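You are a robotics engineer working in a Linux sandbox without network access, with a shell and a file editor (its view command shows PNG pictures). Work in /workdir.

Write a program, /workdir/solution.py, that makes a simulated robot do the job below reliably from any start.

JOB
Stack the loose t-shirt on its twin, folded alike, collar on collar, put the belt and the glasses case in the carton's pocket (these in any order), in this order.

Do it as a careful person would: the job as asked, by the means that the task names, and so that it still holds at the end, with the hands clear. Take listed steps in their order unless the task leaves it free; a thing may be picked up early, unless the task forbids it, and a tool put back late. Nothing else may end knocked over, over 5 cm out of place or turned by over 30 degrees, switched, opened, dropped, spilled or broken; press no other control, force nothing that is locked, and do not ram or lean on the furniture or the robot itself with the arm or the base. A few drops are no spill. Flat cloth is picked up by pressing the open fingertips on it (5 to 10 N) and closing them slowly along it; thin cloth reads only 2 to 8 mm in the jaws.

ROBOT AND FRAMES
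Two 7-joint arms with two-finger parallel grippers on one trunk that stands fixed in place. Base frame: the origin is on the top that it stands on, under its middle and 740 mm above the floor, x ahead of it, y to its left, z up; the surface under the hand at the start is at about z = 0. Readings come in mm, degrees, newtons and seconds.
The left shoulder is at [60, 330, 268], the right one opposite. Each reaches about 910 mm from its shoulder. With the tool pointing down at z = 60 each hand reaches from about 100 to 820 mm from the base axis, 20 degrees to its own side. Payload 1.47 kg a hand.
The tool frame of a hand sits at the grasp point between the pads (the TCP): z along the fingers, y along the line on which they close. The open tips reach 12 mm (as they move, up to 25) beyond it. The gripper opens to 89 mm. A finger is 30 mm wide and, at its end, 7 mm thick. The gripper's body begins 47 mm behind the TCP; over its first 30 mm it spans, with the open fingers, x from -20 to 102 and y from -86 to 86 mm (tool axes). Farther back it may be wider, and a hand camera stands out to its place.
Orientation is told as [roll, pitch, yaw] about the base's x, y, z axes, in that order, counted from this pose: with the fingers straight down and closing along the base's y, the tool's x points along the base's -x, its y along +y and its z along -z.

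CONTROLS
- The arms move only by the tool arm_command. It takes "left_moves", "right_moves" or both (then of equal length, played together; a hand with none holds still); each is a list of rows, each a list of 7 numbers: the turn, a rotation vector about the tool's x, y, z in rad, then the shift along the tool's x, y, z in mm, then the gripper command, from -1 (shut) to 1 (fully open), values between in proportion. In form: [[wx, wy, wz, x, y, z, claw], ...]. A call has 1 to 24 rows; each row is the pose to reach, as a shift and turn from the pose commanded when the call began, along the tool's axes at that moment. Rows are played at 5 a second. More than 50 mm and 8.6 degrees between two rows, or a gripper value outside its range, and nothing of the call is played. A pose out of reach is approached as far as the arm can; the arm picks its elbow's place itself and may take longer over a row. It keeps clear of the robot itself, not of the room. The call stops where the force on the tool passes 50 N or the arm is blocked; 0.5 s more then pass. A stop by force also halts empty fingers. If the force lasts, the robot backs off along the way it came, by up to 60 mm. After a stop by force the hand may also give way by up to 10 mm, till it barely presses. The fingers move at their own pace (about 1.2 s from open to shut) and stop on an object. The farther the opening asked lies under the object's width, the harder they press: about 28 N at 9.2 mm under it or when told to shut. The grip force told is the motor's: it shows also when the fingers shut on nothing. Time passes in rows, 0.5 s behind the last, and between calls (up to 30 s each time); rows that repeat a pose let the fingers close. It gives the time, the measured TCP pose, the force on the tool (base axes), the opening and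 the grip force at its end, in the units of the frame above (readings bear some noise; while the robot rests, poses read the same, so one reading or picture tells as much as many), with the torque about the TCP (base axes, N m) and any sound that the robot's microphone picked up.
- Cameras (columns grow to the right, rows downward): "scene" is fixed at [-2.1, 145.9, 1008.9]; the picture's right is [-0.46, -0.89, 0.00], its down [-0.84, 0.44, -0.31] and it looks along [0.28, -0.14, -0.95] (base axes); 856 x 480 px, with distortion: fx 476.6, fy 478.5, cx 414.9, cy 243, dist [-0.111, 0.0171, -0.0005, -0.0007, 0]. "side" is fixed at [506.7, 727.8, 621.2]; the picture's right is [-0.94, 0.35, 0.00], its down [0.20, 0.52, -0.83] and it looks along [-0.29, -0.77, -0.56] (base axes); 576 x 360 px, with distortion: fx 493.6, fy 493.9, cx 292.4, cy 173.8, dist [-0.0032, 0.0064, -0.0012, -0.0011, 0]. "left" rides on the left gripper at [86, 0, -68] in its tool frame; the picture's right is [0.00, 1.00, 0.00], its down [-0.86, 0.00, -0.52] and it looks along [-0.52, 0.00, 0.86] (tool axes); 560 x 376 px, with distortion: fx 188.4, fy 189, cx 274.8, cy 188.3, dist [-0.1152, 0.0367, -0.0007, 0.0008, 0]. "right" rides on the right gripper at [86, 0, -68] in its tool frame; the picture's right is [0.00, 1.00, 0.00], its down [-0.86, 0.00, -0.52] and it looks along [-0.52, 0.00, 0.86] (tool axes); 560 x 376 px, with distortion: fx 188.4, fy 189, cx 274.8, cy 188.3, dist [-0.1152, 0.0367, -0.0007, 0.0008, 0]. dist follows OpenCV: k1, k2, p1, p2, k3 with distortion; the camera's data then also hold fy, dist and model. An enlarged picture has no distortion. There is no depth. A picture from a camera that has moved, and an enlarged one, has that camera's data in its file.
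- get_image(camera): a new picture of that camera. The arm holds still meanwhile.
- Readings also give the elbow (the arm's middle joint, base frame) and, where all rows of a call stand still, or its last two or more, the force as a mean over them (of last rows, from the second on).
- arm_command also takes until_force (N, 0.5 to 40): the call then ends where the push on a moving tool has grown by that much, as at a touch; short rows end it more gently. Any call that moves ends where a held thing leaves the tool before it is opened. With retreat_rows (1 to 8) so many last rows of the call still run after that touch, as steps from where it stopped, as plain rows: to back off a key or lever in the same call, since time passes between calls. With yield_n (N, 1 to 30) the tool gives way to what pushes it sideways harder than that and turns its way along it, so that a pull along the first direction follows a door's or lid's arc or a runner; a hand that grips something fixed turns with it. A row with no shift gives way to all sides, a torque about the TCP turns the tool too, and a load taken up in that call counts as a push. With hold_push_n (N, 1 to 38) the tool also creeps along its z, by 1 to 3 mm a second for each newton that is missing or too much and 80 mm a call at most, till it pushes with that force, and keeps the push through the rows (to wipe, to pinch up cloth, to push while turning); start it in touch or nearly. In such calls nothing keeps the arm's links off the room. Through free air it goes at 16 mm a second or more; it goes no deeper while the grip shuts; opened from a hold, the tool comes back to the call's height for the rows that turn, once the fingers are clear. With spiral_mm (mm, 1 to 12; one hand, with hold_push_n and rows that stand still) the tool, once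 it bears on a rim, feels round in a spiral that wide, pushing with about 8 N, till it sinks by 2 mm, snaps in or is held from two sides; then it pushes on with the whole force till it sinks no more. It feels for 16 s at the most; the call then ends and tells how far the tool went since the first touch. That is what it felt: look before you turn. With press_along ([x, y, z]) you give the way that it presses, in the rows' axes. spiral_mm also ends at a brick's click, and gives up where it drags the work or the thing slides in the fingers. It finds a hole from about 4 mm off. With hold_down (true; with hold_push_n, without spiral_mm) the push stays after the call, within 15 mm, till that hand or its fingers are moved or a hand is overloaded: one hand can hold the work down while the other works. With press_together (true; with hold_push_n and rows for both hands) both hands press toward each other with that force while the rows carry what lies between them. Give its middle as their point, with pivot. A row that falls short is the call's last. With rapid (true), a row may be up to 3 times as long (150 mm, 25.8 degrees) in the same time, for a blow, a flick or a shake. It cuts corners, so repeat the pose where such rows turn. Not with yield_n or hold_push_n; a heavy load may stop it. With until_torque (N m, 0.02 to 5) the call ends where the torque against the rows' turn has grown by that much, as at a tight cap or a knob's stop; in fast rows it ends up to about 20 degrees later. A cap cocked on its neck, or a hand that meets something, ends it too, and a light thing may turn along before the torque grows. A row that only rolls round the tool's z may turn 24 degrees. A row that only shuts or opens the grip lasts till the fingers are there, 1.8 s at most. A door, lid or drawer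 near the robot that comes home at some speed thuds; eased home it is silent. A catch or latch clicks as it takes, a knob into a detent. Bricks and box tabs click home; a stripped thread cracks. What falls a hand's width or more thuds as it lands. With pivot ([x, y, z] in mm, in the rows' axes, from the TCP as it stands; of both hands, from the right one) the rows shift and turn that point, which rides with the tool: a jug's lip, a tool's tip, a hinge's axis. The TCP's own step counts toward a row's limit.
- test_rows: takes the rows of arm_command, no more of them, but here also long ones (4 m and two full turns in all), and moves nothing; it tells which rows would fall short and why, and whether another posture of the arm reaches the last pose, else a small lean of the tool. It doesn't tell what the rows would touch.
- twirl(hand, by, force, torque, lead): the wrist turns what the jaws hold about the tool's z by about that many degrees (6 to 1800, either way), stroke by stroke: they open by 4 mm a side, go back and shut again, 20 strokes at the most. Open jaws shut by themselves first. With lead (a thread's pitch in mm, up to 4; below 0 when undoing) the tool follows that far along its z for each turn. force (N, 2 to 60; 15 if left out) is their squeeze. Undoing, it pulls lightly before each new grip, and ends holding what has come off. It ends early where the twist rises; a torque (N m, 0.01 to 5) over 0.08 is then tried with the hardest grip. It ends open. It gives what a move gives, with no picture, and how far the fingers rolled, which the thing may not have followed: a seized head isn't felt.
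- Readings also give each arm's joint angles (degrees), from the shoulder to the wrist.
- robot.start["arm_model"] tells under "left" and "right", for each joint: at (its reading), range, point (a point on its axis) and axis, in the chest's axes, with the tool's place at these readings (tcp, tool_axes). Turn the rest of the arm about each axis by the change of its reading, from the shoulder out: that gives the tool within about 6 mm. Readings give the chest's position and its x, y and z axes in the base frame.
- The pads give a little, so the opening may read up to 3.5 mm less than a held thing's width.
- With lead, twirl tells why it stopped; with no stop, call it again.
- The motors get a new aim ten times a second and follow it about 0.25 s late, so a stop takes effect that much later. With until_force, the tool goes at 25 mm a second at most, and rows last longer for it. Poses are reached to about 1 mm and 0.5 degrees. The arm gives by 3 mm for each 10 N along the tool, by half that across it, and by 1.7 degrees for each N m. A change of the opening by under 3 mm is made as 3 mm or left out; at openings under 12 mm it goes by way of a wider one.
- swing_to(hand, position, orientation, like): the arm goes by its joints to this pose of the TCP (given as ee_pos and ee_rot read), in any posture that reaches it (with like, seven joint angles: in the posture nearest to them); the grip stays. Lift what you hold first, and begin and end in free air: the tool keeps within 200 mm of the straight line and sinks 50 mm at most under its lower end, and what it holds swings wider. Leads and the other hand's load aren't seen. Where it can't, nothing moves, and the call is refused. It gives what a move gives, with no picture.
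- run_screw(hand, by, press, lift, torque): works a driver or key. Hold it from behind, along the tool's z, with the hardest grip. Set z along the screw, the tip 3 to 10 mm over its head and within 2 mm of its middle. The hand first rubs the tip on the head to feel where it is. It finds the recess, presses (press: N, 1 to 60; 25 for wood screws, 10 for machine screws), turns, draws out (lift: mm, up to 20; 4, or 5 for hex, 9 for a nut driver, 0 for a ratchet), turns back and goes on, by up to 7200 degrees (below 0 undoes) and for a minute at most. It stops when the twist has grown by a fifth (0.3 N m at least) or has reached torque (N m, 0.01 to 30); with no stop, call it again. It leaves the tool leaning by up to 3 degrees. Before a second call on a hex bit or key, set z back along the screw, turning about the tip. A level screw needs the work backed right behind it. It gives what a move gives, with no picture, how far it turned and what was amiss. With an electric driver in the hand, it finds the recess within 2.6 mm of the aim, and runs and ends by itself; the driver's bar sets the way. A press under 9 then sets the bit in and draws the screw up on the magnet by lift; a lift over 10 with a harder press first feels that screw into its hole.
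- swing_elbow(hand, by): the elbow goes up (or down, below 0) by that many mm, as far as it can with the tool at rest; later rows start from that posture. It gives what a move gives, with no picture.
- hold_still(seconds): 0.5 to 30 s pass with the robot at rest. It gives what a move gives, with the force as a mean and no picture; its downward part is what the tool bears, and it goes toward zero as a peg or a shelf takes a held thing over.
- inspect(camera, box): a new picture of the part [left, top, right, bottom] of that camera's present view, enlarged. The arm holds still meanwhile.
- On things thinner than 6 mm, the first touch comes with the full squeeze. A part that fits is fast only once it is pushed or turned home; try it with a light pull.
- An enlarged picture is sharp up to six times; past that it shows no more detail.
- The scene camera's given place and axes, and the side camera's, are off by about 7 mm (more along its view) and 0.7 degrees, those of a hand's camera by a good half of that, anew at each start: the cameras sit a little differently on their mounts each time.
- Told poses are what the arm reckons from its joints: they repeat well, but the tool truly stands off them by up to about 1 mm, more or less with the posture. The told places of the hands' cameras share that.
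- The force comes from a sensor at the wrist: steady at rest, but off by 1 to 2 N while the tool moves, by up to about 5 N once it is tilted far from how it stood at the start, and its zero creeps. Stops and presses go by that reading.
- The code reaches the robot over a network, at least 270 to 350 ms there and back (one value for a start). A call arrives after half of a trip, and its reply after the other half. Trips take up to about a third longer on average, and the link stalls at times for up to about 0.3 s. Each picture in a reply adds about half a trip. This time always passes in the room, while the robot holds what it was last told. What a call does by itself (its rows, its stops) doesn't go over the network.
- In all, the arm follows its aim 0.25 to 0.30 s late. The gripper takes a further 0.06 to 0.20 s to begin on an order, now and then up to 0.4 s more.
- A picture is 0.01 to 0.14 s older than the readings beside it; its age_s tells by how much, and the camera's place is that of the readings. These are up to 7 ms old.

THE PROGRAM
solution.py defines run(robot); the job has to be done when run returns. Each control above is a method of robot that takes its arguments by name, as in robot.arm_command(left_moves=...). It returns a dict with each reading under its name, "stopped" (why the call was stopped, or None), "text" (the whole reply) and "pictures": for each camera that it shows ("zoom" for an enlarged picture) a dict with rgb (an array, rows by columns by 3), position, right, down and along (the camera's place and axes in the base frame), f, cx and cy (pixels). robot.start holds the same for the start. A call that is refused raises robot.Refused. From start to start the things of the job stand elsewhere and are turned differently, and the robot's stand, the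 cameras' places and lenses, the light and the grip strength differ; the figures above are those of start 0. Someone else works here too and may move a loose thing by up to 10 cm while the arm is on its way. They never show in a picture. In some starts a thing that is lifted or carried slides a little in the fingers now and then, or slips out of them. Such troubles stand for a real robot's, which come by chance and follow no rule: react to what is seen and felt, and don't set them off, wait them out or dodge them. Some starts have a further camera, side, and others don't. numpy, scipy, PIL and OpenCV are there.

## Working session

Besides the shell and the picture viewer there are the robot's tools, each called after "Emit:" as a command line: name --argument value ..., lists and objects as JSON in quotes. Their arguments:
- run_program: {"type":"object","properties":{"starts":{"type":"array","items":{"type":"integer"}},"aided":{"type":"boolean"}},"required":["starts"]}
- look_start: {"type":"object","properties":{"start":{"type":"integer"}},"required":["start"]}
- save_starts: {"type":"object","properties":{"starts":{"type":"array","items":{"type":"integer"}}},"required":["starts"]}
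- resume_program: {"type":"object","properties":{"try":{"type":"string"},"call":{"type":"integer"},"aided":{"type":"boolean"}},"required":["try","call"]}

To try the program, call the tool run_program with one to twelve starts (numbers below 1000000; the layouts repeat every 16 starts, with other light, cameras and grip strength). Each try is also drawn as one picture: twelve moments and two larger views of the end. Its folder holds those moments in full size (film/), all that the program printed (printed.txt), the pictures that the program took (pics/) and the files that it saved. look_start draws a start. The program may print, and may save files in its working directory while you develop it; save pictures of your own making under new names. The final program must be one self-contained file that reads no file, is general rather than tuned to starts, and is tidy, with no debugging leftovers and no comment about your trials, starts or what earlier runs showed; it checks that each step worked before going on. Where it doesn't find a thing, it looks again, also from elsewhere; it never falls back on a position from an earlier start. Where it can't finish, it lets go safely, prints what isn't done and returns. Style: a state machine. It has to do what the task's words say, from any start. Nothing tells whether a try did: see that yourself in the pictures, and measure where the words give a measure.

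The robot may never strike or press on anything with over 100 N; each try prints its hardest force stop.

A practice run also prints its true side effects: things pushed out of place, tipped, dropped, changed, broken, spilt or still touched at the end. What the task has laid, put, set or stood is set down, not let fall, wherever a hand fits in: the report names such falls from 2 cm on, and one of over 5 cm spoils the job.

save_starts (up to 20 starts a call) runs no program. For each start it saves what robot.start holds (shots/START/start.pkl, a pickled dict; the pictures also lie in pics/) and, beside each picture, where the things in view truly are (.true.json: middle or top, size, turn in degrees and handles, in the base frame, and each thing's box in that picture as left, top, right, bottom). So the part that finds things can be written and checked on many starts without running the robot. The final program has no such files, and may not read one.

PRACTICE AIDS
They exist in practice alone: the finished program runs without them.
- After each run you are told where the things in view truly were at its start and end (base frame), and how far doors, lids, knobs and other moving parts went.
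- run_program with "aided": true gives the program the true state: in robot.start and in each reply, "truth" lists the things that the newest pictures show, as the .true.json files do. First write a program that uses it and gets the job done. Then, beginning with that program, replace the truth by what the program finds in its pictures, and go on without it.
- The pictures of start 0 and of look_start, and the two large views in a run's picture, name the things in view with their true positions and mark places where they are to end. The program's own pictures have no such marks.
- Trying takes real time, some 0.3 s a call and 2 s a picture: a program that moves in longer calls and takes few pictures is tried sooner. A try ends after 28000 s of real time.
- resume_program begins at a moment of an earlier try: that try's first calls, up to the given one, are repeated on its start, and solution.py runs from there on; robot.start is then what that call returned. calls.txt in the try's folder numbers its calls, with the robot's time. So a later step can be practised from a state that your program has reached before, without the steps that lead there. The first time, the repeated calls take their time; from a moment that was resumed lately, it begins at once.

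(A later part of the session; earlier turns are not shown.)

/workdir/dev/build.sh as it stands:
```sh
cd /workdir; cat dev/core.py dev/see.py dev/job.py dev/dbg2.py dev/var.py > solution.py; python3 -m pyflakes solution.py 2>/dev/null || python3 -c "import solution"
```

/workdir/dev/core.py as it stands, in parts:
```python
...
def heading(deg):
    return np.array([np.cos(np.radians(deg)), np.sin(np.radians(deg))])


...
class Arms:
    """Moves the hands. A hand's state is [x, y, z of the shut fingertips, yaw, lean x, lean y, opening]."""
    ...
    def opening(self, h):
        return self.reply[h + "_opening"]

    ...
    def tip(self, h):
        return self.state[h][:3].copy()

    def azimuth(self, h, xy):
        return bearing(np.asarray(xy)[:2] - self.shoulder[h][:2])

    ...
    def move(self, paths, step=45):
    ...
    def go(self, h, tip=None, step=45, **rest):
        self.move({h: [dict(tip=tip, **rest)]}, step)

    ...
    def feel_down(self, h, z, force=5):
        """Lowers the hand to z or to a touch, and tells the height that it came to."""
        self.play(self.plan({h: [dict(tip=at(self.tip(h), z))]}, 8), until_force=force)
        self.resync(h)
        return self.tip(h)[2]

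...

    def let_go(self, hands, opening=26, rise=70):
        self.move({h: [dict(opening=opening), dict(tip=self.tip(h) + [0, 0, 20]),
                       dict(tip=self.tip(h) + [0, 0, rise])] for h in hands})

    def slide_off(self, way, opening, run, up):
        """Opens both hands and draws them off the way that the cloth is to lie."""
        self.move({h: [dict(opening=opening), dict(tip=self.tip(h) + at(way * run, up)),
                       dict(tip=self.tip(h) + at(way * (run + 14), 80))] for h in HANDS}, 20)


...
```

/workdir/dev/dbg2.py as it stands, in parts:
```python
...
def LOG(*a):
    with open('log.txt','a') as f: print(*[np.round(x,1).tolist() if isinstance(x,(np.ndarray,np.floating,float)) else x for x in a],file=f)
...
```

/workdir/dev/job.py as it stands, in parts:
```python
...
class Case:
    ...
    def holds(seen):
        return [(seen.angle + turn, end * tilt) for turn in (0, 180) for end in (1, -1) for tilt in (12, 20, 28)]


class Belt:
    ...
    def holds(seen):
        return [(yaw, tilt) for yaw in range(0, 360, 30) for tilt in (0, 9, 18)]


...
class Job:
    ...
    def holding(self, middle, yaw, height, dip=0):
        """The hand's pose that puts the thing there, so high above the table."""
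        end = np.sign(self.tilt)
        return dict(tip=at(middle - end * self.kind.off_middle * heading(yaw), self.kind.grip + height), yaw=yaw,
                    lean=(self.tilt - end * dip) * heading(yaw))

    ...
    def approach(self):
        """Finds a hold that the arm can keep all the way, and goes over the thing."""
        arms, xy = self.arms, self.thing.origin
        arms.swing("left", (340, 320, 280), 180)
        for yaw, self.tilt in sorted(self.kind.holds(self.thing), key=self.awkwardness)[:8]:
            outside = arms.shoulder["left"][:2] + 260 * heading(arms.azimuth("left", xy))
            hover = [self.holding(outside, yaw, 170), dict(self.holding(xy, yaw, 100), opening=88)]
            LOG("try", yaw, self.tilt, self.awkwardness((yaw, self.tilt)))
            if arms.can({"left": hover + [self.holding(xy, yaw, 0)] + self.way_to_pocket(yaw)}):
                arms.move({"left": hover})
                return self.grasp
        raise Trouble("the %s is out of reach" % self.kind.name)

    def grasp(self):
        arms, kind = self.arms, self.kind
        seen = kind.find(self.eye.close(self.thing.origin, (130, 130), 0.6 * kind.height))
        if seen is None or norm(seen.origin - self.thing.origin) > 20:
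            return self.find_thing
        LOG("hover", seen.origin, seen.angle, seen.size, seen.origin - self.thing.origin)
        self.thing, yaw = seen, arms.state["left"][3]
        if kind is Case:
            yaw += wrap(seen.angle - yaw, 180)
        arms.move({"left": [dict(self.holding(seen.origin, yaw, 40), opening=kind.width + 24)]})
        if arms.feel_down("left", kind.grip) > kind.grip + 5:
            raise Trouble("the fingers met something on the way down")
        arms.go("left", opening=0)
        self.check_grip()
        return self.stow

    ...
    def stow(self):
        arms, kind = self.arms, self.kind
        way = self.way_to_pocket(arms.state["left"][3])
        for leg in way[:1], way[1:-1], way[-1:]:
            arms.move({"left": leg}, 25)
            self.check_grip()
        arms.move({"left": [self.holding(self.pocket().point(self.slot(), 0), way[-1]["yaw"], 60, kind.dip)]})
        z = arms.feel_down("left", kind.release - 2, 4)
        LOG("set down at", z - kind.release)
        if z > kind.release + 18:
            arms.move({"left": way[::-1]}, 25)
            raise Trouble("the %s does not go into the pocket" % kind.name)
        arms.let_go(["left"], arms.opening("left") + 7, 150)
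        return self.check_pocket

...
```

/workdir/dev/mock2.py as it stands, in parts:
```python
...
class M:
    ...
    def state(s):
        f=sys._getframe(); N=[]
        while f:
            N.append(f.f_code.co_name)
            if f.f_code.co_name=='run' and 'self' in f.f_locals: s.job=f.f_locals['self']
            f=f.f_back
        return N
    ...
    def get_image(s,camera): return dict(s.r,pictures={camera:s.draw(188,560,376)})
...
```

Emit:
run_program --starts '[161,162,164,166,167,168,169,171,172,173,174,175]' --aided true

```text
start 161: the program ran to its end; ended at 94 s after 50 calls; force stops 0; side effects: none; picture: runs/015_start161/film.png
truly, at the start (base frame, mm): yellow t-shirt middle [431.0, 84.0, 30.0], its own corners (two of the hem, then the upper outer ends) [[404.0, 58.0, 8.0], [431.0, 65.0, 1.0], [514.0, 23.0, 1.0], [371.0, 170.0, 1.0]], the middle of its top edge [463.0, 123.0, 1.0], 22% lying open; belt middle [192.0, 356.0, 13.0], turned -164.0 degrees; carton's pocket top [463.0, 307.0, 4.0], turned -92.0 degrees; glasses case middle [209.0, 522.0, 18.0], turned 22.0 degrees; thumb nut middle [311.0, 985.0, 70.0], turned -90.0 degrees; scrap tray middle [378.0, 717.0, 20.0], turned -90.0 degrees; guide bar middle [311.0, 985.0, 54.0], turned -90.0 degrees; blue roller middle [398.0, 854.0, 40.0], turned -90.0 degrees; returns carton middle [466.0, 426.0, 23.0], turned -92.0 degrees
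truly, at the end (base frame, mm): yellow t-shirt middle [431.0, 84.0, 30.0], its own corners (two of the hem, then the upper outer ends) [[404.0, 58.0, 8.0], [431.0, 65.0, 1.0], [514.0, 23.0, 1.0], [371.0, 170.0, 1.0]], the middle of its top edge [463.0, 123.0, 1.0], 22% lying open; belt middle [391.0, 306.0, 17.0], turned 74.0 degrees; carton's pocket top [463.0, 307.0, 4.0], turned -92.0 degrees; glasses case middle [523.0, 305.0, 22.0], turned -91.0 degrees; little bottle middle [456.0, -429.0, 39.0], turned -70.0 degrees; soap middle [390.0, -405.0, 28.0], turned -96.0 degrees; nail brush middle [324.0, -365.0, 35.0], turned -96.0 degrees; little bottle middle [456.0, -365.0, 39.0], turned -95.0 degrees; folded yellow t-shirt middle [465.0, 469.0, 14.0], turned -92.0 degrees; returns carton middle [466.0, 426.0, 23.0], turned -92.0 degrees; soap middle [390.0, -325.0, 28.0], turned -82.0 degrees; little bottle middle [324.0, -297.0, 39.0], turned -45.0 degrees; little bottle middle [456.0, -301.0, 39.0], turned -120.0 degrees; gift box middle [338.0, -365.0, 17.0], turned 0.0 degrees; pink towel middle [339.0, -646.0, 4.0], its own corners [[188.0, -502.0, 3.0], [196.0, -780.0, 7.0], [487.0, -793.0, 3.0], [487.0, -497.0, 3.0]], 97% lying open; scrap tray middle [378.0, 717.0, 20.0], turned -90.0 degrees

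start 162: the program ran to its end; ended at 98 s after 50 calls; force stops 0; side effects: none; picture: runs/015_start162/film.png
truly, at the start (base frame, mm): yellow t-shirt middle [463.0, -113.0, 30.0], its own corners (two of the hem, then the upper outer ends) [[428.0, -128.0, 7.0], [455.0, -131.0, 1.0], [516.0, -202.0, 1.0], [440.0, -12.0, 1.0]], the middle of its top edge [507.0, -90.0, 1.0], 21% lying open; belt middle [243.0, 125.0, 13.0], turned -174.0 degrees; carton's pocket top [433.0, 116.0, 4.0], turned -90.0 degrees; glasses case middle [176.0, 239.0, 18.0], turned 157.0 degrees; folded yellow t-shirt middle [431.0, 277.0, 14.0], turned -91.0 degrees; returns carton middle [433.0, 235.0, 23.0], turned -90.0 degrees; scrap tray middle [378.0, 517.0, 20.0], turned -90.0 degrees
truly, at the end (base frame, mm): yellow t-shirt middle [463.0, -113.0, 30.0], its own corners (two of the hem, then the upper outer ends) [[428.0, -128.0, 7.0], [455.0, -131.0, 1.0], [516.0, -202.0, 1.0], [440.0, -12.0, 1.0]], the middle of its top edge [507.0, -90.0, 1.0], 21% lying open; belt middle [363.0, 112.0, 17.0], turned 96.0 degrees; carton's pocket top [433.0, 116.0, 4.0], turned -90.0 degrees; glasses case middle [495.0, 117.0, 22.0], turned -90.0 degrees; little bottle middle [324.0, -497.0, 39.0], turned -45.0 degrees; little bottle middle [456.0, -501.0, 39.0], turned -120.0 degrees; soap middle [390.0, -525.0, 28.0], turned -82.0 degrees; nail brush middle [324.0, -565.0, 35.0], turned -96.0 degrees; little bottle middle [456.0, -565.0, 39.0], turned -95.0 degrees; scrap tray middle [378.0, 517.0, 20.0], turned -90.0 degrees; soap middle [390.0, -605.0, 28.0], turned -96.0 degrees; little bottle middle [456.0, -629.0, 39.0], turned -70.0 degrees; gift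 box middle [338.0, -565.0, 17.0], turned 0.0 degrees; folded yellow t-shirt middle [431.0, 277.0, 14.0], turned -91.0 degrees; blue roller middle [398.0, 654.0, 40.0], turned -90.0 degrees; returns carton middle [433.0, 235.0, 23.0], turned -90.0 degrees

start 164: the program ran to its end; ended at 101 s after 50 calls; force stops 0; side effects: none; picture: runs/015_start164/film.png
truly, at the start (base frame, mm): yellow t-shirt middle [518.0, -103.0, 30.0], its own corners (two of the hem, then the upper outer ends) [[482.0, -115.0, 8.0], [510.0, -120.0, 1.0], [567.0, -193.0, 1.0], [500.0, 0.0, 1.0]], the middle of its top edge [563.0, -81.0, 2.0], 21% lying open; belt middle [139.0, 177.0, 13.0], turned -34.0 degrees; carton's pocket top [453.0, 116.0, 4.0], turned -92.0 degrees; glasses case middle [231.0, 173.0, 18.0], turned 179.0 degrees; folded yellow t-shirt middle [456.0, 278.0, 14.0], turned -92.0 degrees; returns carton middle [457.0, 235.0, 23.0], turned -92.0 degrees; scrap tray middle [378.0, 517.0, 20.0], turned -90.0 degrees; blue roller middle [398.0, 654.0, 40.0], turned -90.0 degrees; blue roller middle [398.0, 706.0, 40.0], turned -90.0 degrees
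truly, at the end (base frame, mm): yellow t-shirt middle [518.0, -103.0, 30.0], its own corners (two of the hem, then the upper outer ends) [[482.0, -115.0, 8.0], [510.0, -120.0, 1.0], [567.0, -193.0, 1.0], [500.0, 0.0, 1.0]], the middle of its top edge [563.0, -81.0, 2.0], 21% lying open; belt middle [384.0, 117.0, 17.0], turned -66.0 degrees; carton's pocket top [453.0, 116.0, 4.0], turned -92.0 degrees; glasses case middle [514.0, 116.0, 22.0], turned -92.0 degrees; little bottle middle [324.0, -497.0, 39.0], turned -45.0 degrees; little bottle middle [456.0, -501.0, 39.0], turned -120.0 degrees; soap middle [390.0, -525.0, 28.0], turned -82.0 degrees; nail brush middle [324.0, -565.0, 35.0], turned -96.0 degrees; little bottle middle [456.0, -565.0, 39.0], turned -95.0 degrees; scrap tray middle [378.0, 517.0, 20.0], turned -90.0 degrees; soap middle [390.0, -605.0, 28.0], turned -96.0 degrees; little bottle middle [456.0, -629.0, 39.0], turned -70.0 degrees; gift box middle [338.0, -565.0, 17.0], turned 0.0 degrees; blue roller middle [398.0, 654.0, 40.0], turned -90.0 degrees; folded yellow t-shirt middle [456.0, 278.0, 14.0], turned -92.0 degrees; returns carton middle [457.0, 235.0, 23.0], turned -92.0 degrees

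start 166: the program ran to its end; ended at 97 s after 50 calls; force stops 0; side effects: none; picture: runs/015_start166/film.png
truly, at the start (base frame, mm): yellow t-shirt middle [490.0, -109.0, 30.0], its own corners (two of the hem, then the upper outer ends) [[452.0, -110.0, 8.0], [476.0, -123.0, 1.0], [510.0, -210.0, 1.0], [502.0, -6.0, 1.0]], the middle of its top edge [539.0, -101.0, 1.0], 21% lying open; belt middle [187.0, 109.0, 13.0], turned -90.0 degrees; carton's pocket top [436.0, 104.0, 4.0], turned -89.0 degrees; glasses case middle [186.0, 244.0, 18.0], turned -31.0 degrees; folded yellow t-shirt middle [431.0, 266.0, 14.0], turned -90.0 degrees; returns carton middle [434.0, 223.0, 23.0], turned -89.0 degrees; scrap tray middle [378.0, 517.0, 20.0], turned -90.0 degrees; blue roller middle [398.0, 654.0, 40.0], turned -90.0 degrees; blue roller middle [398.0, 706.0, 40.0], turned -90.0 degrees
truly, at the end (base frame, mm): yellow t-shirt middle [490.0, -109.0, 30.0], its own corners (two of the hem, then the upper outer ends) [[452.0, -110.0, 8.0], [476.0, -123.0, 1.0], [510.0, -210.0, 1.0], [502.0, -6.0, 1.0]], the middle of its top edge [539.0, -101.0, 1.0], 21% lying open; belt middle [370.0, 98.0, 17.0], turned -119.0 degrees; carton's pocket top [436.0, 104.0, 4.0], turned -89.0 degrees; glasses case middle [504.0, 105.0, 22.0], turned 90.0 degrees; little bottle middle [324.0, -497.0, 39.0], turned -45.0 degrees; little bottle middle [456.0, -501.0, 39.0], turned -120.0 degrees; soap middle [390.0, -525.0, 28.0], turned -82.0 degrees; nail brush middle [324.0, -565.0, 35.0], turned -96.0 degrees; little bottle middle [456.0, -565.0, 39.0], turned -95.0 degrees; scrap tray middle [378.0, 517.0, 20.0], turned -90.0 degrees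; soap middle [390.0, -605.0, 28.0], turned -96.0 degrees; little bottle middle [456.0, -629.0, 39.0], turned -70.0 degrees; gift box middle [338.0, -565.0, 17.0], turned 0.0 degrees; blue roller middle [398.0, 654.0, 40.0], turned -90.0 degrees; folded yellow t-shirt middle [431.0, 266.0, 14.0], turned -90.0 degrees; returns carton middle [434.0, 223.0, 23.0], turned -89.0 degrees

start 167: the program ran to its end; ended at 98 s after 50 calls; force stops 0; side effects: none; picture: runs/015_start167/film.png
truly, at the start (base frame, mm): yellow t-shirt middle [506.0, -123.0, 30.0], its own corners (two of the hem, then the upper outer ends) [[470.0, -133.0, 8.0], [496.0, -139.0, 1.0], [550.0, -216.0, 1.0], [494.0, -19.0, 1.0]], the middle of its top edge [552.0, -104.0, 1.0], 22% lying open; belt middle [176.0, 89.0, 13.0], turned 110.0 degrees; carton's pocket top [507.0, 114.0, 4.0], turned -86.0 degrees; glasses case middle [225.0, 294.0, 18.0], turned 164.0 degrees; folded yellow t-shirt middle [494.0, 275.0, 14.0], turned -87.0 degrees; returns carton middle [500.0, 233.0, 23.0], turned -86.0 degrees; scrap tray middle [378.0, 517.0, 20.0], turned -90.0 degrees
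truly, at the end (base frame, mm): yellow t-shirt middle [506.0, -123.0, 30.0], its own corners (two of the hem, then the upper outer ends) [[470.0, -133.0, 8.0], [496.0, -139.0, 1.0], [550.0, -216.0, 1.0], [494.0, -19.0, 1.0]], the middle of its top edge [552.0, -104.0, 1.0], 22% lying open; belt middle [438.0, 108.0, 17.0], turned 83.0 degrees; carton's pocket top [507.0, 114.0, 4.0], turned -86.0 degrees; glasses case middle [567.0, 118.0, 22.0], turned 93.0 degrees; little bottle middle [324.0, -497.0, 39.0], turned -45.0 degrees; little bottle middle [456.0, -501.0, 39.0], turned -120.0 degrees; soap middle [390.0, -525.0, 28.0], turned -82.0 degrees; nail brush middle [324.0, -565.0, 35.0], turned -96.0 degrees; little bottle middle [456.0, -565.0, 39.0], turned -95.0 degrees; scrap tray middle [378.0, 517.0, 20.0], turned -90.0 degrees; soap middle [390.0, -605.0, 28.0], turned -96.0 degrees; little bottle middle [456.0, -629.0, 39.0], turned -70.0 degrees; gift box middle [338.0, -565.0, 17.0], turned 0.0 degrees; blue roller middle [398.0, 654.0, 40.0], turned -90.0 degrees; folded yellow t-shirt middle [494.0, 275.0, 14.0], turned -87.0 degrees; blue roller middle [398.0, 706.0, 40.0], turned -90.0 degrees

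start 168: the program ran to its end; ended at 92 s after 50 calls; force stops 0; side effects: none; picture: runs/015_start168/film.png
truly, at the start (base frame, mm): yellow t-shirt middle [521.0, 205.0, 30.0], its own corners (two of the hem, then the upper outer ends) [[494.0, 179.0, 8.0], [521.0, 186.0, 1.0], [604.0, 144.0, 1.0], [461.0, 290.0, 1.0]], the middle of its top edge [553.0, 244.0, 1.0], 21% lying open; belt middle [141.0, 600.0, 13.0], turned 0.0 degrees; carton's pocket top [424.0, 409.0, 4.0], turned -91.0 degrees; glasses case middle [180.0, 440.0, 18.0], turned -99.0 degrees; little bottle middle [456.0, -201.0, 39.0], turned -120.0 degrees; little bottle middle [324.0, -197.0, 39.0], turned -45.0 degrees; soap middle [390.0, -225.0, 28.0], turned -82.0 degrees; little bottle middle [456.0, -265.0, 39.0], turned -95.0 degrees; nail brush middle [324.0, -265.0, 35.0], turned -96.0 degrees; scrap tray middle [378.0, 817.0, 20.0], turned -90.0 degrees; soap middle [390.0, -305.0, 28.0], turned -96.0 degrees; little bottle middle [456.0, -329.0, 39.0], turned -70.0 degrees; gift box middle [338.0, -265.0, 17.0], turned 0.0 degrees
truly, at the end (base frame, mm): yellow t-shirt middle [521.0, 205.0, 30.0], its own corners (two of the hem, then the upper outer ends) [[494.0, 179.0, 8.0], [521.0, 186.0, 1.0], [604.0, 144.0, 1.0], [461.0, 290.0, 1.0]], the middle of its top edge [553.0, 244.0, 1.0], 21% lying open; belt middle [352.0, 409.0, 17.0], turned -151.0 degrees; carton's pocket top [424.0, 409.0, 4.0], turned -91.0 degrees; glasses case middle [485.0, 408.0, 22.0], turned -91.0 degrees; returns carton middle [425.0, 528.0, 23.0], turned -91.0 degrees; little bottle middle [456.0, -329.0, 39.0], turned -70.0 degrees; pink towel middle [338.0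, -546.0, 4.0], its own corners [[188.0, -402.0, 3.0], [196.0, -680.0, 7.0], [487.0, -693.0, 3.0], [487.0, -397.0, 3.0]], 97% lying open; soap middle [390.0, -305.0, 28.0], turned -96.0 degrees; folded yellow t-shirt middle [423.0, 571.0, 14.0], turned -91.0 degrees; nail brush middle [324.0, -265.0, 35.0], turned -96.0 degrees; little bottle middle [456.0, -265.0, 39.0], turned -95.0 degrees; soap middle [390.0, -225.0, 28.0], turned -82.0 degrees; gift box middle [338.0, -265.0, 17.0], turned 0.0 degrees; little bottle middle [324.0, -197.0, 39.0], turned -45.0 degrees; little bottle middle [456.0, -201.0, 39.0], turned -120.0 degrees

start 169: the program ran to its end; ended at 93 s after 50 calls; force stops 0; side effects: glasses case was let fall 5 cm into its place; picture: runs/015_start169/film.png
truly, at the start (base frame, mm): yellow t-shirt middle [456.0, -116.0, 30.0], its own corners (two of the hem, then the upper outer ends) [[428.0, -141.0, 7.0], [455.0, -135.0, 1.0], [536.0, -180.0, 1.0], [399.0, -29.0, 1.0]], the middle of its top edge [489.0, -79.0, 1.0], 21% lying open; belt middle [193.0, 66.0, 13.0], turned -146.0 degrees; carton's pocket top [433.0, 116.0, 4.0], turned -90.0 degrees; glasses case middle [60.0, 162.0, 18.0], turned -151.0 degrees; returns carton middle [433.0, 235.0, 23.0], turned -90.0 degrees; folded yellow t-shirt middle [431.0, 277.0, 14.0], turned -91.0 degrees; scrap tray middle [378.0, 517.0, 20.0], turned -90.0 degrees
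truly, at the end (base frame, mm): yellow t-shirt middle [456.0, -116.0, 30.0], its own corners (two of the hem, then the upper outer ends) [[428.0, -141.0, 7.0], [455.0, -135.0, 1.0], [536.0, -180.0, 1.0], [399.0, -29.0, 1.0]], the middle of its top edge [489.0, -79.0, 1.0], 21% lying open; belt middle [373.0, 109.0, 17.0], turned -175.0 degrees; carton's pocket top [433.0, 116.0, 4.0], turned -90.0 degrees; glasses case middle [506.0, 120.0, 22.0], turned -94.0 degrees; little bottle middle [324.0, -497.0, 39.0], turned -45.0 degrees; little bottle middle [456.0, -501.0, 39.0], turned -120.0 degrees; soap middle [390.0, -525.0, 28.0], turned -82.0 degrees; nail brush middle [324.0, -565.0, 35.0], turned -96.0 degrees; little bottle middle [456.0, -565.0, 39.0], turned -95.0 degrees; scrap tray middle [378.0, 517.0, 20.0], turned -90.0 degrees; soap middle [390.0, -605.0, 28.0], turned -96.0 degrees; little bottle middle [456.0, -629.0, 39.0], turned -70.0 degrees; gift box middle [338.0, -565.0, 17.0], turned 0.0 degrees; folded yellow t-shirt middle [431.0, 277.0, 14.0], turned -91.0 degrees; blue roller middle [398.0, 654.0, 40.0], turned -90.0 degrees; returns carton middle [433.0, 235.0, 23.0], turned -90.0 degrees

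start 171: the program ran to its end; ended at 94 s after 50 calls; force stops 0; side effects: none; picture: runs/015_start171/film.png
truly, at the start (base frame, mm): yellow t-shirt middle [429.0, 187.0, 30.0], its own corners (two of the hem, then the upper outer ends) [[392.0, 180.0, 7.0], [418.0, 171.0, 1.0], [465.0, 91.0, 1.0], [425.0, 291.0, 1.0]], the middle of its top edge [477.0, 202.0, 1.0], 21% lying open; belt middle [178.0, 378.0, 13.0], turned -170.0 degrees; carton's pocket top [421.0, 417.0, 4.0], turned -89.0 degrees; glasses case middle [78.0, 536.0, 18.0], turned -162.0 degrees; little bottle middle [456.0, -201.0, 39.0], turned -120.0 degrees; little bottle middle [324.0, -197.0, 39.0], turned -45.0 degrees; soap middle [390.0, -225.0, 28.0], turned -82.0 degrees; little bottle middle [456.0, -265.0, 39.0], turned -95.0 degrees
truly, at the end (base frame, mm): yellow t-shirt middle [429.0, 187.0, 30.0], its own corners (two of the hem, then the upper outer ends) [[392.0, 180.0, 7.0], [418.0, 171.0, 1.0], [465.0, 91.0, 1.0], [425.0, 291.0, 1.0]], the middle of its top edge [477.0, 202.0, 1.0], 21% lying open; belt middle [351.0, 405.0, 17.0], turned 70.0 degrees; carton's pocket top [421.0, 417.0, 4.0], turned -89.0 degrees; glasses case middle [487.0, 419.0, 22.0], turned 91.0 degrees; returns carton middle [418.0, 536.0, 23.0], turned -89.0 degrees; little bottle middle [456.0, -329.0, 39.0], turned -70.0 degrees; pink towel middle [338.0, -546.0, 4.0], its own corners [[188.0, -402.0, 3.0], [196.0, -680.0, 7.0], [487.0, -693.0, 3.0], [487.0, -397.0, 3.0]], 97% lying open; soap middle [390.0, -305.0, 28.0], turned -96.0 degrees; folded yellow t-shirt middle [415.0, 579.0, 14.0], turned -89.0 degrees; nail brush middle [324.0, -265.0, 35.0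], turned -96.0 degrees; little bottle middle [456.0, -265.0, 39.0], turned -95.0 degrees; soap middle [390.0, -225.0, 28.0], turned -82.0 degrees; gift box middle [338.0, -265.0, 17.0], turned 0.0 degrees; little bottle middle [324.0, -197.0, 39.0], turned -45.0 degrees; little bottle middle [456.0, -201.0, 39.0], turned -120.0 degrees

start 172: the program ran to its end; ended at 121 s after 62 calls; force stops 0; side effects: none; picture: runs/015_start172/film.png
truly, at the start (base frame, mm): yellow t-shirt middle [532.0, -78.0, 30.0], its own corners (two of the hem, then the upper outer ends) [[502.0, -101.0, 8.0], [529.0, -97.0, 1.0], [607.0, -149.0, 1.0], [482.0, 13.0, 1.0]], the middle of its top edge [568.0, -44.0, 1.0], 21% lying open; belt middle [89.0, 180.0, 13.0], turned -5.0 degrees; carton's pocket top [514.0, 114.0, 4.0], turned -90.0 degrees; glasses case middle [231.0, 212.0, 18.0], turned 170.0 degrees; folded yellow t-shirt middle [511.0, 276.0, 14.0], turned -90.0 degrees; scrap tray middle [378.0, 517.0, 20.0], turned -90.0 degrees; returns carton middle [514.0, 233.0, 23.0], turned -90.0 degrees; blue roller middle [398.0, 654.0, 40.0], turned -90.0 degrees; blue roller middle [398.0, 706.0, 40.0], turned -90.0 degrees; blue roller middle [398.0, 758.0, 40.0], turned -90.0 degrees; thumb nut middle [485.0, 785.0, 70.0], turned -90.0 degrees; guide bar middle [485.0, 785.0, 54.0], turned -90.0 degrees
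truly, at the end (base frame, mm): yellow t-shirt middle [532.0, -78.0, 30.0], its own corners (two of the hem, then the upper outer ends) [[502.0, -101.0, 8.0], [529.0, -97.0, 1.0], [607.0, -149.0, 1.0], [482.0, 13.0, 1.0]], the middle of its top edge [568.0, -44.0, 1.0], 21% lying open; belt middle [453.0, 106.0, 17.0], turned -5.0 degrees; carton's pocket top [514.0, 114.0, 4.0], turned -90.0 degrees; glasses case middle [586.0, 116.0, 22.0], turned -89.0 degrees; little bottle middle [324.0, -497.0, 39.0], turned -45.0 degrees; little bottle middle [456.0, -501.0, 39.0], turned -120.0 degrees; soap middle [390.0, -525.0, 28.0], turned -82.0 degrees; nail brush middle [324.0, -565.0, 35.0], turned -96.0 degrees; little bottle middle [456.0, -565.0, 39.0], turned -95.0 degrees; scrap tray middle [378.0, 517.0, 20.0], turned -90.0 degrees; soap middle [390.0, -605.0, 28.0], turned -96.0 degrees; little bottle middle [456.0, -629.0, 39.0], turned -70.0 degrees; gift box middle [338.0, -565.0, 17.0], turned 0.0 degrees; blue roller middle [398.0, 654.0, 40.0], turned -90.0 degrees; folded yellow t-shirt middle [511.0, 276.0, 14.0], turned -90.0 degrees; blue roller middle [398.0, 706.0, 40.0], turned -90.0 degrees
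grasp: the fingers met something on the way down

start 173: the program ran to its end; ended at 96 s after 50 calls; force stops 0; side effects: none; picture: runs/015_start173/film.png
truly, at the start (base frame, mm): yellow t-shirt middle [459.0, -116.0, 30.0], its own corners (two of the hem, then the upper outer ends) [[425.0, -133.0, 8.0], [452.0, -135.0, 1.0], [519.0, -199.0, 1.0], [426.0, -17.0, 1.0]], the middle of its top edge [500.0, -89.0, 1.0], 21% lying open; belt middle [101.0, 73.0, 13.0], turned -163.0 degrees; carton's pocket top [421.0, 106.0, 4.0], turned -92.0 degrees; glasses case middle [88.0, 187.0, 18.0], turned -106.0 degrees; folded yellow t-shirt middle [424.0, 268.0, 14.0], turned -93.0 degrees; returns carton middle [425.0, 225.0, 23.0], turned -92.0 degrees; scrap tray middle [328.0, 517.0, 20.0], turned -90.0 degrees; blue roller middle [348.0, 654.0, 40.0], turned -90.0 degrees
truly, at the end (base frame, mm): yellow t-shirt middle [459.0, -116.0, 30.0], its own corners (two of the hem, then the upper outer ends) [[425.0, -133.0, 8.0], [452.0, -135.0, 1.0], [519.0, -199.0, 1.0], [426.0, -17.0, 1.0]], the middle of its top edge [500.0, -89.0, 1.0], 21% lying open; belt middle [354.0, 107.0, 17.0], turned 105.0 degrees; carton's pocket top [421.0, 106.0, 4.0], turned -92.0 degrees; glasses case middle [482.0, 102.0, 22.0], turned -92.0 degrees; little bottle middle [406.0, -501.0, 39.0], turned -120.0 degrees; soap middle [340.0, -525.0, 28.0], turned -82.0 degrees; little bottle middle [406.0, -565.0, 39.0], turned -95.0 degrees; little bottle middle [274.0, -497.0, 39.0], turned -45.0 degrees; nail brush middle [274.0, -565.0, 35.0], turned -96.0 degrees; scrap tray middle [328.0, 517.0, 20.0], turned -90.0 degrees; soap middle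 [340.0, -605.0, 28.0], turned -96.0 degrees; little bottle middle [406.0, -629.0, 39.0], turned -70.0 degrees; blue roller middle [348.0, 654.0, 40.0], turned -90.0 degrees; folded yellow t-shirt middle [424.0, 268.0, 14.0], turned -93.0 degrees; gift box middle [288.0, -565.0, 17.0], turned 0.0 degrees; returns carton middle [425.0, 225.0, 23.0], turned -92.0 degrees

start 174: the program ran to its end; ended at 95 s after 50 calls; force stops 0; side effects: none; picture: runs/015_start174/film.png
truly, at the start (base frame, mm): yellow t-shirt middle [467.0, -47.0, 30.0], its own corners (two of the hem, then the upper outer ends) [[431.0, -60.0, 7.0], [459.0, -65.0, 1.0], [516.0, -138.0, 1.0], [449.0, 55.0, 1.0]], the middle of its top edge [512.0, -26.0, 1.0], 22% lying open; belt middle [172.0, 134.0, 13.0], turned -139.0 degrees; carton's pocket top [503.0, 161.0, 4.0], turned -86.0 degrees; glasses case middle [257.0, 268.0, 18.0], turned -42.0 degrees; folded yellow t-shirt middle [489.0, 322.0, 14.0], turned -86.0 degrees; returns carton middle [495.0, 279.0, 23.0], turned -86.0 degrees; scrap tray middle [378.0, 567.0, 20.0], turned -90.0 degrees
truly, at the end (base frame, mm): yellow t-shirt middle [467.0, -47.0, 30.0], its own corners (two of the hem, then the upper outer ends) [[431.0, -60.0, 7.0], [459.0, -65.0, 1.0], [516.0, -138.0, 1.0], [449.0, 55.0, 1.0]], the middle of its top edge [512.0, -26.0, 1.0], 22% lying open; belt middle [432.0, 155.0, 17.0], turned -166.0 degrees; carton's pocket top [503.0, 161.0, 4.0], turned -86.0 degrees; glasses case middle [562.0, 167.0, 22.0], turned -86.0 degrees; little bottle middle [324.0, -447.0, 39.0], turned -45.0 degrees; soap middle [390.0, -475.0, 28.0], turned -82.0 degrees; nail brush middle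 [324.0, -515.0, 35.0], turned -96.0 degrees; little bottle middle [456.0, -451.0, 39.0], turned -120.0 degrees; little bottle middle [456.0, -515.0, 39.0], turned -95.0 degrees; soap middle [390.0, -555.0, 28.0], turned -96.0 degrees; little bottle middle [456.0, -579.0, 39.0], turned -70.0 degrees; gift box middle [338.0, -515.0, 17.0], turned 0.0 degrees; scrap tray middle [378.0, 567.0, 20.0], turned -90.0 degrees; folded yellow t-shirt middle [489.0, 322.0, 14.0], turned -86.0 degrees; returns carton middle [495.0, 279.0, 23.0], turned -86.0 degrees; blue roller middle [398.0, 704.0, 40.0], turned -90.0 degrees

start 175: the program ran to its end; ended at 94 s after 50 calls; force stops 0; side effects: none; picture: runs/015_start175/film.png
truly, at the start (base frame, mm): yellow t-shirt middle [487.0, -119.0, 30.0], its own corners (two of the hem, then the upper outer ends) [[456.0, -142.0, 8.0], [484.0, -138.0, 1.0], [561.0, -191.0, 1.0], [439.0, -27.0, 1.0]], the middle of its top edge [523.0, -85.0, 1.0], 21% lying open; belt middle [221.0, 90.0, 13.0], turned 105.0 degrees; carton's pocket top [431.0, 114.0, 4.0], turned -93.0 degrees; glasses case middle [89.0, 192.0, 18.0], turned 180.0 degrees; folded yellow t-shirt middle [437.0, 276.0, 14.0], turned -94.0 degrees; returns carton middle [437.0, 233.0, 23.0], turned -93.0 degrees; scrap tray middle [378.0, 517.0, 20.0], turned -90.0 degrees
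truly, at the end (base frame, mm): yellow t-shirt middle [487.0, -119.0, 30.0], its own corners (two of the hem, then the upper outer ends) [[456.0, -142.0, 8.0], [484.0, -138.0, 1.0], [561.0, -191.0, 1.0], [439.0, -27.0, 1.0]], the middle of its top edge [523.0, -85.0, 1.0], 21% lying open; belt middle [365.0, 116.0, 17.0], turned 72.0 degrees; carton's pocket top [431.0, 114.0, 4.0], turned -93.0 degrees; glasses case middle [496.0, 111.0, 22.0], turned -92.0 degrees; little bottle middle [324.0, -497.0, 39.0], turned -45.0 degrees; little bottle middle [456.0, -501.0, 39.0], turned -120.0 degrees; soap middle [390.0, -525.0, 28.0], turned -82.0 degrees; nail brush middle [324.0, -565.0, 35.0], turned -96.0 degrees; little bottle middle [456.0, -565.0, 39.0], turned -95.0 degrees; scrap tray middle [378.0, 517.0, 20.0], turned -90.0 degrees; soap middle [390.0, -605.0, 28.0], turned -96.0 degrees; little bottle middle [456.0, -629.0, 39.0], turned -70.0 degrees; gift box middle [338.0, -565.0, 17.0], turned 0.0 degrees; blue roller middle [398.0, 654.0, 40.0], turned -90.0 degrees; folded yellow t-shirt middle [437.0, 276.0, 14.0], turned -94.0 degrees; returns carton middle [437.0, 233.0, 23.0], turned -93.0 degrees
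```

```bash
cd /workdir; for s in 169 172; do echo == $s; sed -n '/== find_thing/,$p' runs/015_start$s/log.txt | grep -v test_rows| sed -E 's/ j\[[^]]*\]//g; s/stopped in row/stop/; s/; the commanded pose.*//' | cut -c1-170 | head -$((s==169?24:56)); done; grep -h "^room" runs/015*/log.txt | cut -c1-40 | tr '\n' ';'; for s in runs/015*; do grep -E "^(set down|try)" $s/log.txt | tr '\n' ';'; echo; done
```

```text
== 169
== find_thing
16 arm_c t=33 l[264,175,412] F[0,0,0] o88.7
17 pic p017_find_thing [('belt',[193,66,13],-146,0),('glas',[60,162,18],-151,0)]
== approach
18 swing t=36 l[340,320,305] F[0,0,1] o88.7
try 119.6 12 -7.8
20 arm_c t=39 l[82,128,142] F[0,0,0] o88.7
== grasp
21 pic p021_grasp [('belt',[193,66,13],-146,0),('glas',[60,162,18],-151,0)]
hover [55.5, 169.3] 119.9 [139.9, 50.5] [-6.4, 6.7]
22 arm_c t=41 l[76,134,81] F[0,0,0] o74.1
23 arm_c t=44 l[76,134,42] F[0,0,1] o74.1
24 arm_c t=45 l[76,134,42] F[0,0,1] o49.9
== stow
25 arm_c t=47 l[76,135,100] F[0,0,0] o49.9
26 arm_c t=50 l[306,116,100] F[-1,0,0] o49.9
27 arm_c t=53 l[535,119,100] F[0,0,-1] o49.9
28 arm_c t=54 l[529,119,102] F[0,0,0] o49.9
29 arm_c t=57 l[529,119,64] F[-1,0,1] o49.9 stop 6 (left hand): the force on the tool changed by as much as was asked
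set down at 1.2
30 arm_c t=59 l[529,118,214] F[0,0,0] o57.4
== check_pocket
31 arm_c t=61 l[368,235,391] F[-1,0,1] o88.3
32 pic p032_check_pocket [('belt',[193,66,13],-146,0),('glas',[506,120,22],-94,0)]
== 172
== find_thing
16 arm_c t=32 l[264,174,412] F[0,0,0] o88.8
17 pic p017_find_thing [('belt',[89,180,13],-5,0),('glas',[231,212,18],170,0)]
== approach
18 swing t=35 l[340,320,304] F[0,0,0] o88.8
try 81.0 12 -14.9
20 arm_c t=39 l[227,175,141] F[0,0,0] o88.8
== grasp
21 pic p021_grasp [('belt',[89,180,13],-5,0),('glas',[231,212,18],170,0)]
hover [231.1, 216.1] 80.5 [137.3, 49.8] [-2.3, 2.0]
22 arm_c t=41 l[224,176,81] F[0,0,0] o73.5
23 arm_c t=43 l[224,176,41] F[0,0,0] o73.5
24 arm_c t=45 l[224,176,42] F[0,0,0] o50.1
== stow
25 arm_c t=46 l[224,177,100] F[0,0,-1] o50.1
26 arm_c t=50 l[388,113,101] F[-1,0,-1] o50.1
27 arm_c t=53 l[616,117,102] F[0,0,-1] o50.1
28 arm_c t=55 l[610,117,102] F[0,0,-1] o50.1
29 arm_c t=57 l[611,117,80] F[0,0,-1] o50.1 stop 5 (left hand): the force on the tool changed by as much as was asked
set down at 16.6
30 arm_c t=59 l[609,117,229] F[0,0,-1] o57.3
== check_pocket
31 arm_c t=62 l[450,233,392] F[0,0,0] o88.5
32 pic p032_check_pocket [('belt',[89,180,13],-5,0),('glas',[586,116,22],-89,0)]
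glasses case 69.2 5.7 [119.0, 48.0] 1.6
== find_thing
33 arm_c t=65 l[262,174,411] F[0,0,0] o88.5
34 pic p034_find_thing [('belt',[89,180,13],-5,0),('glas',[586,116,22],-89,0)]
== approach
35 swing t=67 l[340,320,304] F[0,0,0] o88.5
try 90 9 -16.3
37 arm_c t=72 l[89,177,130] F[0,0,0] o88.5
== grasp
38 pic p038_grasp [('belt',[89,180,13],-5,0),('glas',[586,116,22],-89,0)]
hover [88.7, 186.1] 14.0 [54.8, 59.9] [-0.9, 4.8]
39 arm_c t=74 l[89,182,70] F[0,0,0] o79.2
40 arm_c t=76 l[89,182,67] F[0,0,0] o79.2 left hand out of reach, approached as far as the arm can: row 1 (row 1: the arm would meet the robot's body; short by 5.0 mm and
TROUBLE the fingers met something on the way down
41 arm_c t=77 l[89,182,195] F[-1,0,-1] o79.2
42 swing t=80 l[380,439,324] F[0,0,0] o79.2
== check_pocket
43 arm_c t=83 l[450,235,392] F[0,0,0] o86.7
44 pic p044_check_pocket [('belt',[89,180,13],-5,0),('glas',[586,116,22],-89,0)]
glasses case 69.0 5.8 [119.1, 48.2] 1.8
== find_thing
45 arm_c t=86 l[264,175,412] F[0,1,-1] o86.7
46 pic p046_find_thing [('belt',[89,180,13],-5,0),('glas',[586,116,22],-89,0)]
== approach
47 swing t=89 l[340,320,306] F[0,0,0] o86.7
try 90 9 -18.4
49 arm_c t=93 l[90,177,130] F[0,0,0] o86.7
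== grasp
50 pic p050_grasp [('belt',[89,180,13],-5,0),('glas',[586,116,22],-89,0)]
hover [88.7, 186.1] 14.0 [54.8, 59.9] [-1.8, 5.1]
51 arm_c t=95 l[89,182,70] F[0,0,0] o79.5
52 arm_c t=98 l[89,181,30] F[0,0,0] o79.5
room 737.0 -243.0 261.0 9.0 -1 -9.0 bias;room 739.0 -444.0 74.0 -185.0 1 -51.0 bi;room 741.0 -443.0 70.0 -186.5 1 -55.0 bi;room 742.0 -443.0 60.0 -191.5 1 -65.0 bi;room 741.0 -445.0 64.0 -190.5 1 -61.0 bi;room 739.0 -143.0 366.0 111.5 -1 15 bias;room 744.0 -445.0 73.0 -186.0 1 -52.0 bi;room 740.0 -142.0 373.0 115.5 -1 15 bias;room 745.0 -447.0 71.0 -188.0 1 -54.0 bi;room 691.0 -445.0 60.0 -192.5 1 -65.0 bi;room 737.0 -391.0 113.0 -139.0 1 -12.0 b;room 742.0 -447.0 66.0 -190.5 1 -59.0 bi;try 291.8 12 -15.4;set down at 2.1;try 210 18 -14.1;set down at 1.5;
try 67.3 20 -10.6;set down at 1.7;try 180 0 -21.8;set down at 1.3;
try 88.4 12 -13.9;set down at 2.2;try 120 9 -20.4;set down at 1.5;
try 59.3 28 10.2;set down at 1.2;try 120 0 -25.0;set down at 1.1;
try 253.7 12 -9.5;set down at 2.9;try 120 0 -24.7;set down at 2.2;
try 170.9 12 -14.6;set down at 1.5;try 240 0 -24.1;set down at 1.2;
try 119.6 12 -7.8;set down at 1.2;try 120 0 -24.8;set down at 1.6;
try 287.4 12 -15.3;set down at 13.1;try 210 18 -13.4;set down at 1.1;
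try 81.0 12 -14.9;set down at 16.6;try 90 9 -16.3;try 90 9 -18.4;set down at 1.4;
try 163.9 12 -13.6;set down at 3.6;try 180 0 -19.6;set down at 1.4;
try 227.9 12 -14.1;set down at 1.5;try 120 0 -25.0;set down at 1.7;
try 90.0 12 -17.3;set down at 1.3;try 120 0 -24.7;set down at 1.1;
```

```bash
cd /workdir && cat runs/015_start169/calls.txt | sed -n 24,32p | cut -c1-150; cat dev/core.py > solution.py; cat >> solution.py <<'E'

def run(robot):
    A=Arms(robot); A.inner=118
    def show(tag):
        r=robot.get_image(camera="left")
        t=[(t['centre'],t['yaw'],t['tilt']) for t in r['truth'] if t['name']=='glasses case']
        print(tag,np.round(r['left_ee_pos']),r['left_opening'],r['left_contact_force'],t)
    A.state['left'][6]=0
    show('start'); print(A.feel_down('left',36,4)); show('down')
    A.go('left',opening=A.opening('left')+7); show('open')
    for dz in(10,10,20,40): A.go('left',A.tip('left')+[0,0,dz]); show('up')
E
```

```text
24 45.3 s arm_command
25 46.9 s arm_command
26 50.3 s arm_command
27 53.2 s arm_command
28 54.5 s arm_command
29 57.2 s arm_command
30 59.1 s arm_command
31 61.2 s arm_command
32 61.5 s inspect
```

Emit:
resume_program --try "015_start169" --call 28 --aided true

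```text
start 169: the program crashed; ended at 55 s after 1 calls; force stops 0; side effects: ret case is still touched; picture: runs/016_start169/film.png
truly, at the start (base frame, mm): yellow t-shirt middle [456.0, -116.0, 30.0], its own corners (two of the hem, then the upper outer ends) [[428.0, -141.0, 7.0], [455.0, -135.0, 1.0], [536.0, -180.0, 1.0], [399.0, -29.0, 1.0]], the middle of its top edge [489.0, -79.0, 1.0], 21% lying open; belt middle [193.0, 66.0, 13.0], turned -146.0 degrees; carton's pocket top [433.0, 116.0, 4.0], turned -90.0 degrees; glasses case middle [60.0, 162.0, 18.0], turned -151.0 degrees; returns carton middle [433.0, 235.0, 23.0], turned -90.0 degrees; folded yellow t-shirt middle [431.0, 277.0, 14.0], turned -91.0 degrees; scrap tray middle [378.0, 517.0, 20.0], turned -90.0 degrees
truly, at the end (base frame, mm): yellow t-shirt middle [456.0, -116.0, 30.0], its own corners (two of the hem, then the upper outer ends) [[428.0, -141.0, 7.0], [455.0, -135.0, 1.0], [536.0, -180.0, 1.0], [399.0, -29.0, 1.0]], the middle of its top edge [489.0, -79.0, 1.0], 21% lying open; belt middle [193.0, 66.0, 13.0], turned -146.0 degrees; carton's pocket top [433.0, 116.0, 4.0], turned -90.0 degrees; glasses case middle [502.0, 119.0, 72.0], turned -90.0 degrees; returns carton middle [433.0, 235.0, 23.0], turned -90.0 degrees; folded yellow t-shirt middle [431.0, 277.0, 14.0], turned -91.0 degrees; little bottle middle [324.0, -497.0, 39.0], turned -45.0 degrees; little bottle middle [456.0, -501.0, 39.0], turned -120.0 degrees; soap middle [390.0, -525.0, 28.0], turned -82.0 degrees; nail brush middle [324.0, -565.0, 35.0], turned -96.0 degrees; little bottle middle [456.0, -565.0, 39.0], turned -95.0 degrees; soap middle [390.0, -605.0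, 28.0], turned -96.0 degrees; little bottle middle [456.0, -629.0, 39.0], turned -70.0 degrees; gift box middle [338.0, -565.0, 17.0], turned 0.0 degrees; scrap tray middle [378.0, 517.0, 20.0], turned -90.0 degrees
Traceback (most recent call last):
  File "solution.py", line 298, in run
    show('start'); print(A.feel_down('left',36,4)); show('down')
    ~~~~^^^^^^^^^
  File "solution.py", line 296, in show
    print(tag,np.round(r['left_ee_pos']),r['left_opening'],r['left_contact_force'],t)
                       ~^^^^^^^^^^^^^^^
KeyError: 'left_ee_pos'
```

```bash
cd /workdir && sed -i "s/print(tag,np.round(r\['left_ee_pos'\]),r\['left_opening'\],r\['left_contact_force'\],t)/q=A.reply; print(tag,np.round(q['left_ee_pos']),q['left_opening'],q['left_contact_force'],t)/" solution.py
```

```text
(no output)
```

Emit:
resume_program --try "015_start169" --call 28 --aided true

```text
start 169: the program ran to its end; ended at 68 s after 13 calls; force stops 0; side effects: none; picture: runs/017_start169/film.png
truly, at the start (base frame, mm): yellow t-shirt middle [456.0, -116.0, 30.0], its own corners (two of the hem, then the upper outer ends) [[428.0, -141.0, 7.0], [455.0, -135.0, 1.0], [536.0, -180.0, 1.0], [399.0, -29.0, 1.0]], the middle of its top edge [489.0, -79.0, 1.0], 21% lying open; belt middle [193.0, 66.0, 13.0], turned -146.0 degrees; carton's pocket top [433.0, 116.0, 4.0], turned -90.0 degrees; glasses case middle [60.0, 162.0, 18.0], turned -151.0 degrees; returns carton middle [433.0, 235.0, 23.0], turned -90.0 degrees; folded yellow t-shirt middle [431.0, 277.0, 14.0], turned -91.0 degrees; scrap tray middle [378.0, 517.0, 20.0], turned -90.0 degrees
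truly, at the end (base frame, mm): yellow t-shirt middle [456.0, -116.0, 30.0], its own corners (two of the hem, then the upper outer ends) [[428.0, -141.0, 7.0], [455.0, -135.0, 1.0], [536.0, -180.0, 1.0], [399.0, -29.0, 1.0]], the middle of its top edge [489.0, -79.0, 1.0], 21% lying open; belt middle [193.0, 66.0, 13.0], turned -146.0 degrees; carton's pocket top [433.0, 116.0, 4.0], turned -90.0 degrees; glasses case middle [505.0, 119.0, 22.0], turned -89.0 degrees; returns carton middle [433.0, 235.0, 23.0], turned -90.0 degrees; folded yellow t-shirt middle [431.0, 277.0, 14.0], turned -91.0 degrees; little bottle middle [324.0, -497.0, 39.0], turned -45.0 degrees; little bottle middle [456.0, -501.0, 39.0], turned -120.0 degrees; soap middle [390.0, -525.0, 28.0], turned -82.0 degrees; nail brush middle [324.0, -565.0, 35.0], turned -96.0 degrees; little bottle middle [456.0, -565.0, 39.0], turned -95.0 degrees; soap middle [390.0, -605.0, 28.0], turned -96.0 degrees; little bottle middle [456.0, -629.0, 39.0], turned -70.0 degrees; gift box middle [338.0, -565.0, 17.0], turned 0.0 degrees; scrap tray middle [378.0, 517.0, 20.0], turned -90.0 degrees
start [529. 119. 102.] 49.9 [-0.2, 0.0, -0.1] [([502.0, 119.0, 72.0], -90.0, 12)]
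39.300038077167805
down [529. 118.  64.] 49.9 [-0.7, 0.2, 1.5] [([503.0, 119.0, 34.0], -90.0, 12)]
open [530. 118.  64.] 57.4 [-0.5, -0.1, 0.5] [([505.0, 119.0, 22.0], -89.0, 0)]
up [529. 119.  74.] 57.4 [-0.3, -0.1, 0.4] [([505.0, 119.0, 22.0], -89.0, 0)]
up [529. 119.  85.] 57.4 [0.0, -0.3, 0.3] [([505.0, 119.0, 22.0], -89.0, 0)]
up [529. 119. 104.] 57.4 [-0.3, -0.2, 0.3] [([505.0, 119.0, 22.0], -89.0, 0)]
up [529. 119. 144.] 57.4 [-0.7, 0.3, -0.3] [([505.0, 119.0, 22.0], -89.0, 0)]
```

```bash
cd /workdir && python3 - <<'E'
c=open('dev/core.py').read()
a=c.index("    def let_go"); b=c.index("    def slide_off")
c=c[:a]+'''    def let_go(self, hands, opening=26, rise=70):
        self.move({h: [dict(opening=opening)] * 2 for h in hands})
        self.move({h: [dict(tip=self.tip(h) + [0, 0, up]) for up in (20, rise)] for h in hands})

'''+c[b:]
open('dev/core.py','w').write(c)
j=open('dev/job.py').read()
j=j.replace("(130, 130), 0.6 * kind.height","(130, 130), 0.85 * kind.height")
j=j.replace('''        for yaw, self.tilt in sorted(self.kind.holds(self.thing), key=self.awkwardness)[:8]:
            outside = arms.shoulder["left"][:2] + 260 * heading(arms.azimuth("left", xy))
            hover = [self.holding(outside, yaw, 170), dict(self.holding(xy, yaw, 100), opening=88)]
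''','''        outward = heading(arms.azimuth("left", xy))
        for yaw, self.tilt in sorted(self.kind.holds(self.thing), key=self.awkwardness)[:8]:
            hover = [self.holding(arms.shoulder["left"][:2] + 260 * outward, yaw, 170),
                     dict(self.holding(xy, yaw, 100), opening=88)]
''').replace("hover + [self.holding(xy, yaw, 0)] +","hover + [self.holding(xy - 10 * outward, yaw, 0)] * 4 +")
j=j.replace('''        LOG("set down at", z - kind.release)
''','''        LOG("set down at", z - kind.release)
        if kind.release + 5 < z < kind.release + 25:
            z = arms.feel_down("left", kind.release, 10)
            LOG("then at", z - kind.release)
''')
open('dev/job.py','w').write(j)
E
cat > dev/var.py <<'E'
STARTS=[188,189,190,191,177,184,187,176,179,183,181,186]
def VARIANT(n):
    v=STARTS.index(n) if n in STARTS else 0
    flap=[{},dict(back=60),dict(back=60,tension=8),dict(back=40,run=30,far=85)][v%4]
    rest=[{},dict(hlen=86),dict(hlen=96,cop=62,cpush=16)][v%3]
    return dict(flap,**rest)
E
sh dev/build.sh; python3 dev/mock2.py 188 2>&1 | grep -v -i warn | head -5;  python3 dev/mock2.py 184 2>&1 | head -3
```

```text
  def poly(P,z,col): cv2.fillPoly(im,[(S.project(c,[S.at(p,z) for p in P])*16).astype(np.int32)],col,shift=4)
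survey calibrate find_room read_shirt spread read_shirt flatten read_shirt fold_first_side read_shirt fold_second_side read_shirt fold_in_half read_shirt fetch_carton stack check_stack pat check_stack return_carton find_thing approach grasp stow check_pocket find_thing approach grasp stow check_pocket finish 193
room 850.0 -469.0 68.0 -197.0 1 -57.0 bias [-0.2, -0.3, 0.0] [0.5, 41.8] [220.0, 182.9]
== finish
140 swing t=254 l[380,440,325] F[0,-1,0] o88.0 j[75,-45,-41,122,-27,94,-138] 
/workdir/dev/mock2.py:52: RuntimeWarning: invalid value encountered in cast
  def poly(P,z,col): cv2.fillPoly(im,[(S.project(c,[S.at(p,z) for p in P])*16).astype(np.int32)],col,shift=4)
survey calibrate find_room read_shirt spread read_shirt flatten read_shirt fold_first_side read_shirt fold_second_side read_shirt fold_in_half read_shirt fetch_carton read_shirt fetch_carton stack check_stack pat check_stack return_carton return_carton find_thing approach grasp stow check_pocket find_thing approach grasp stow check_pocket finish 217
```

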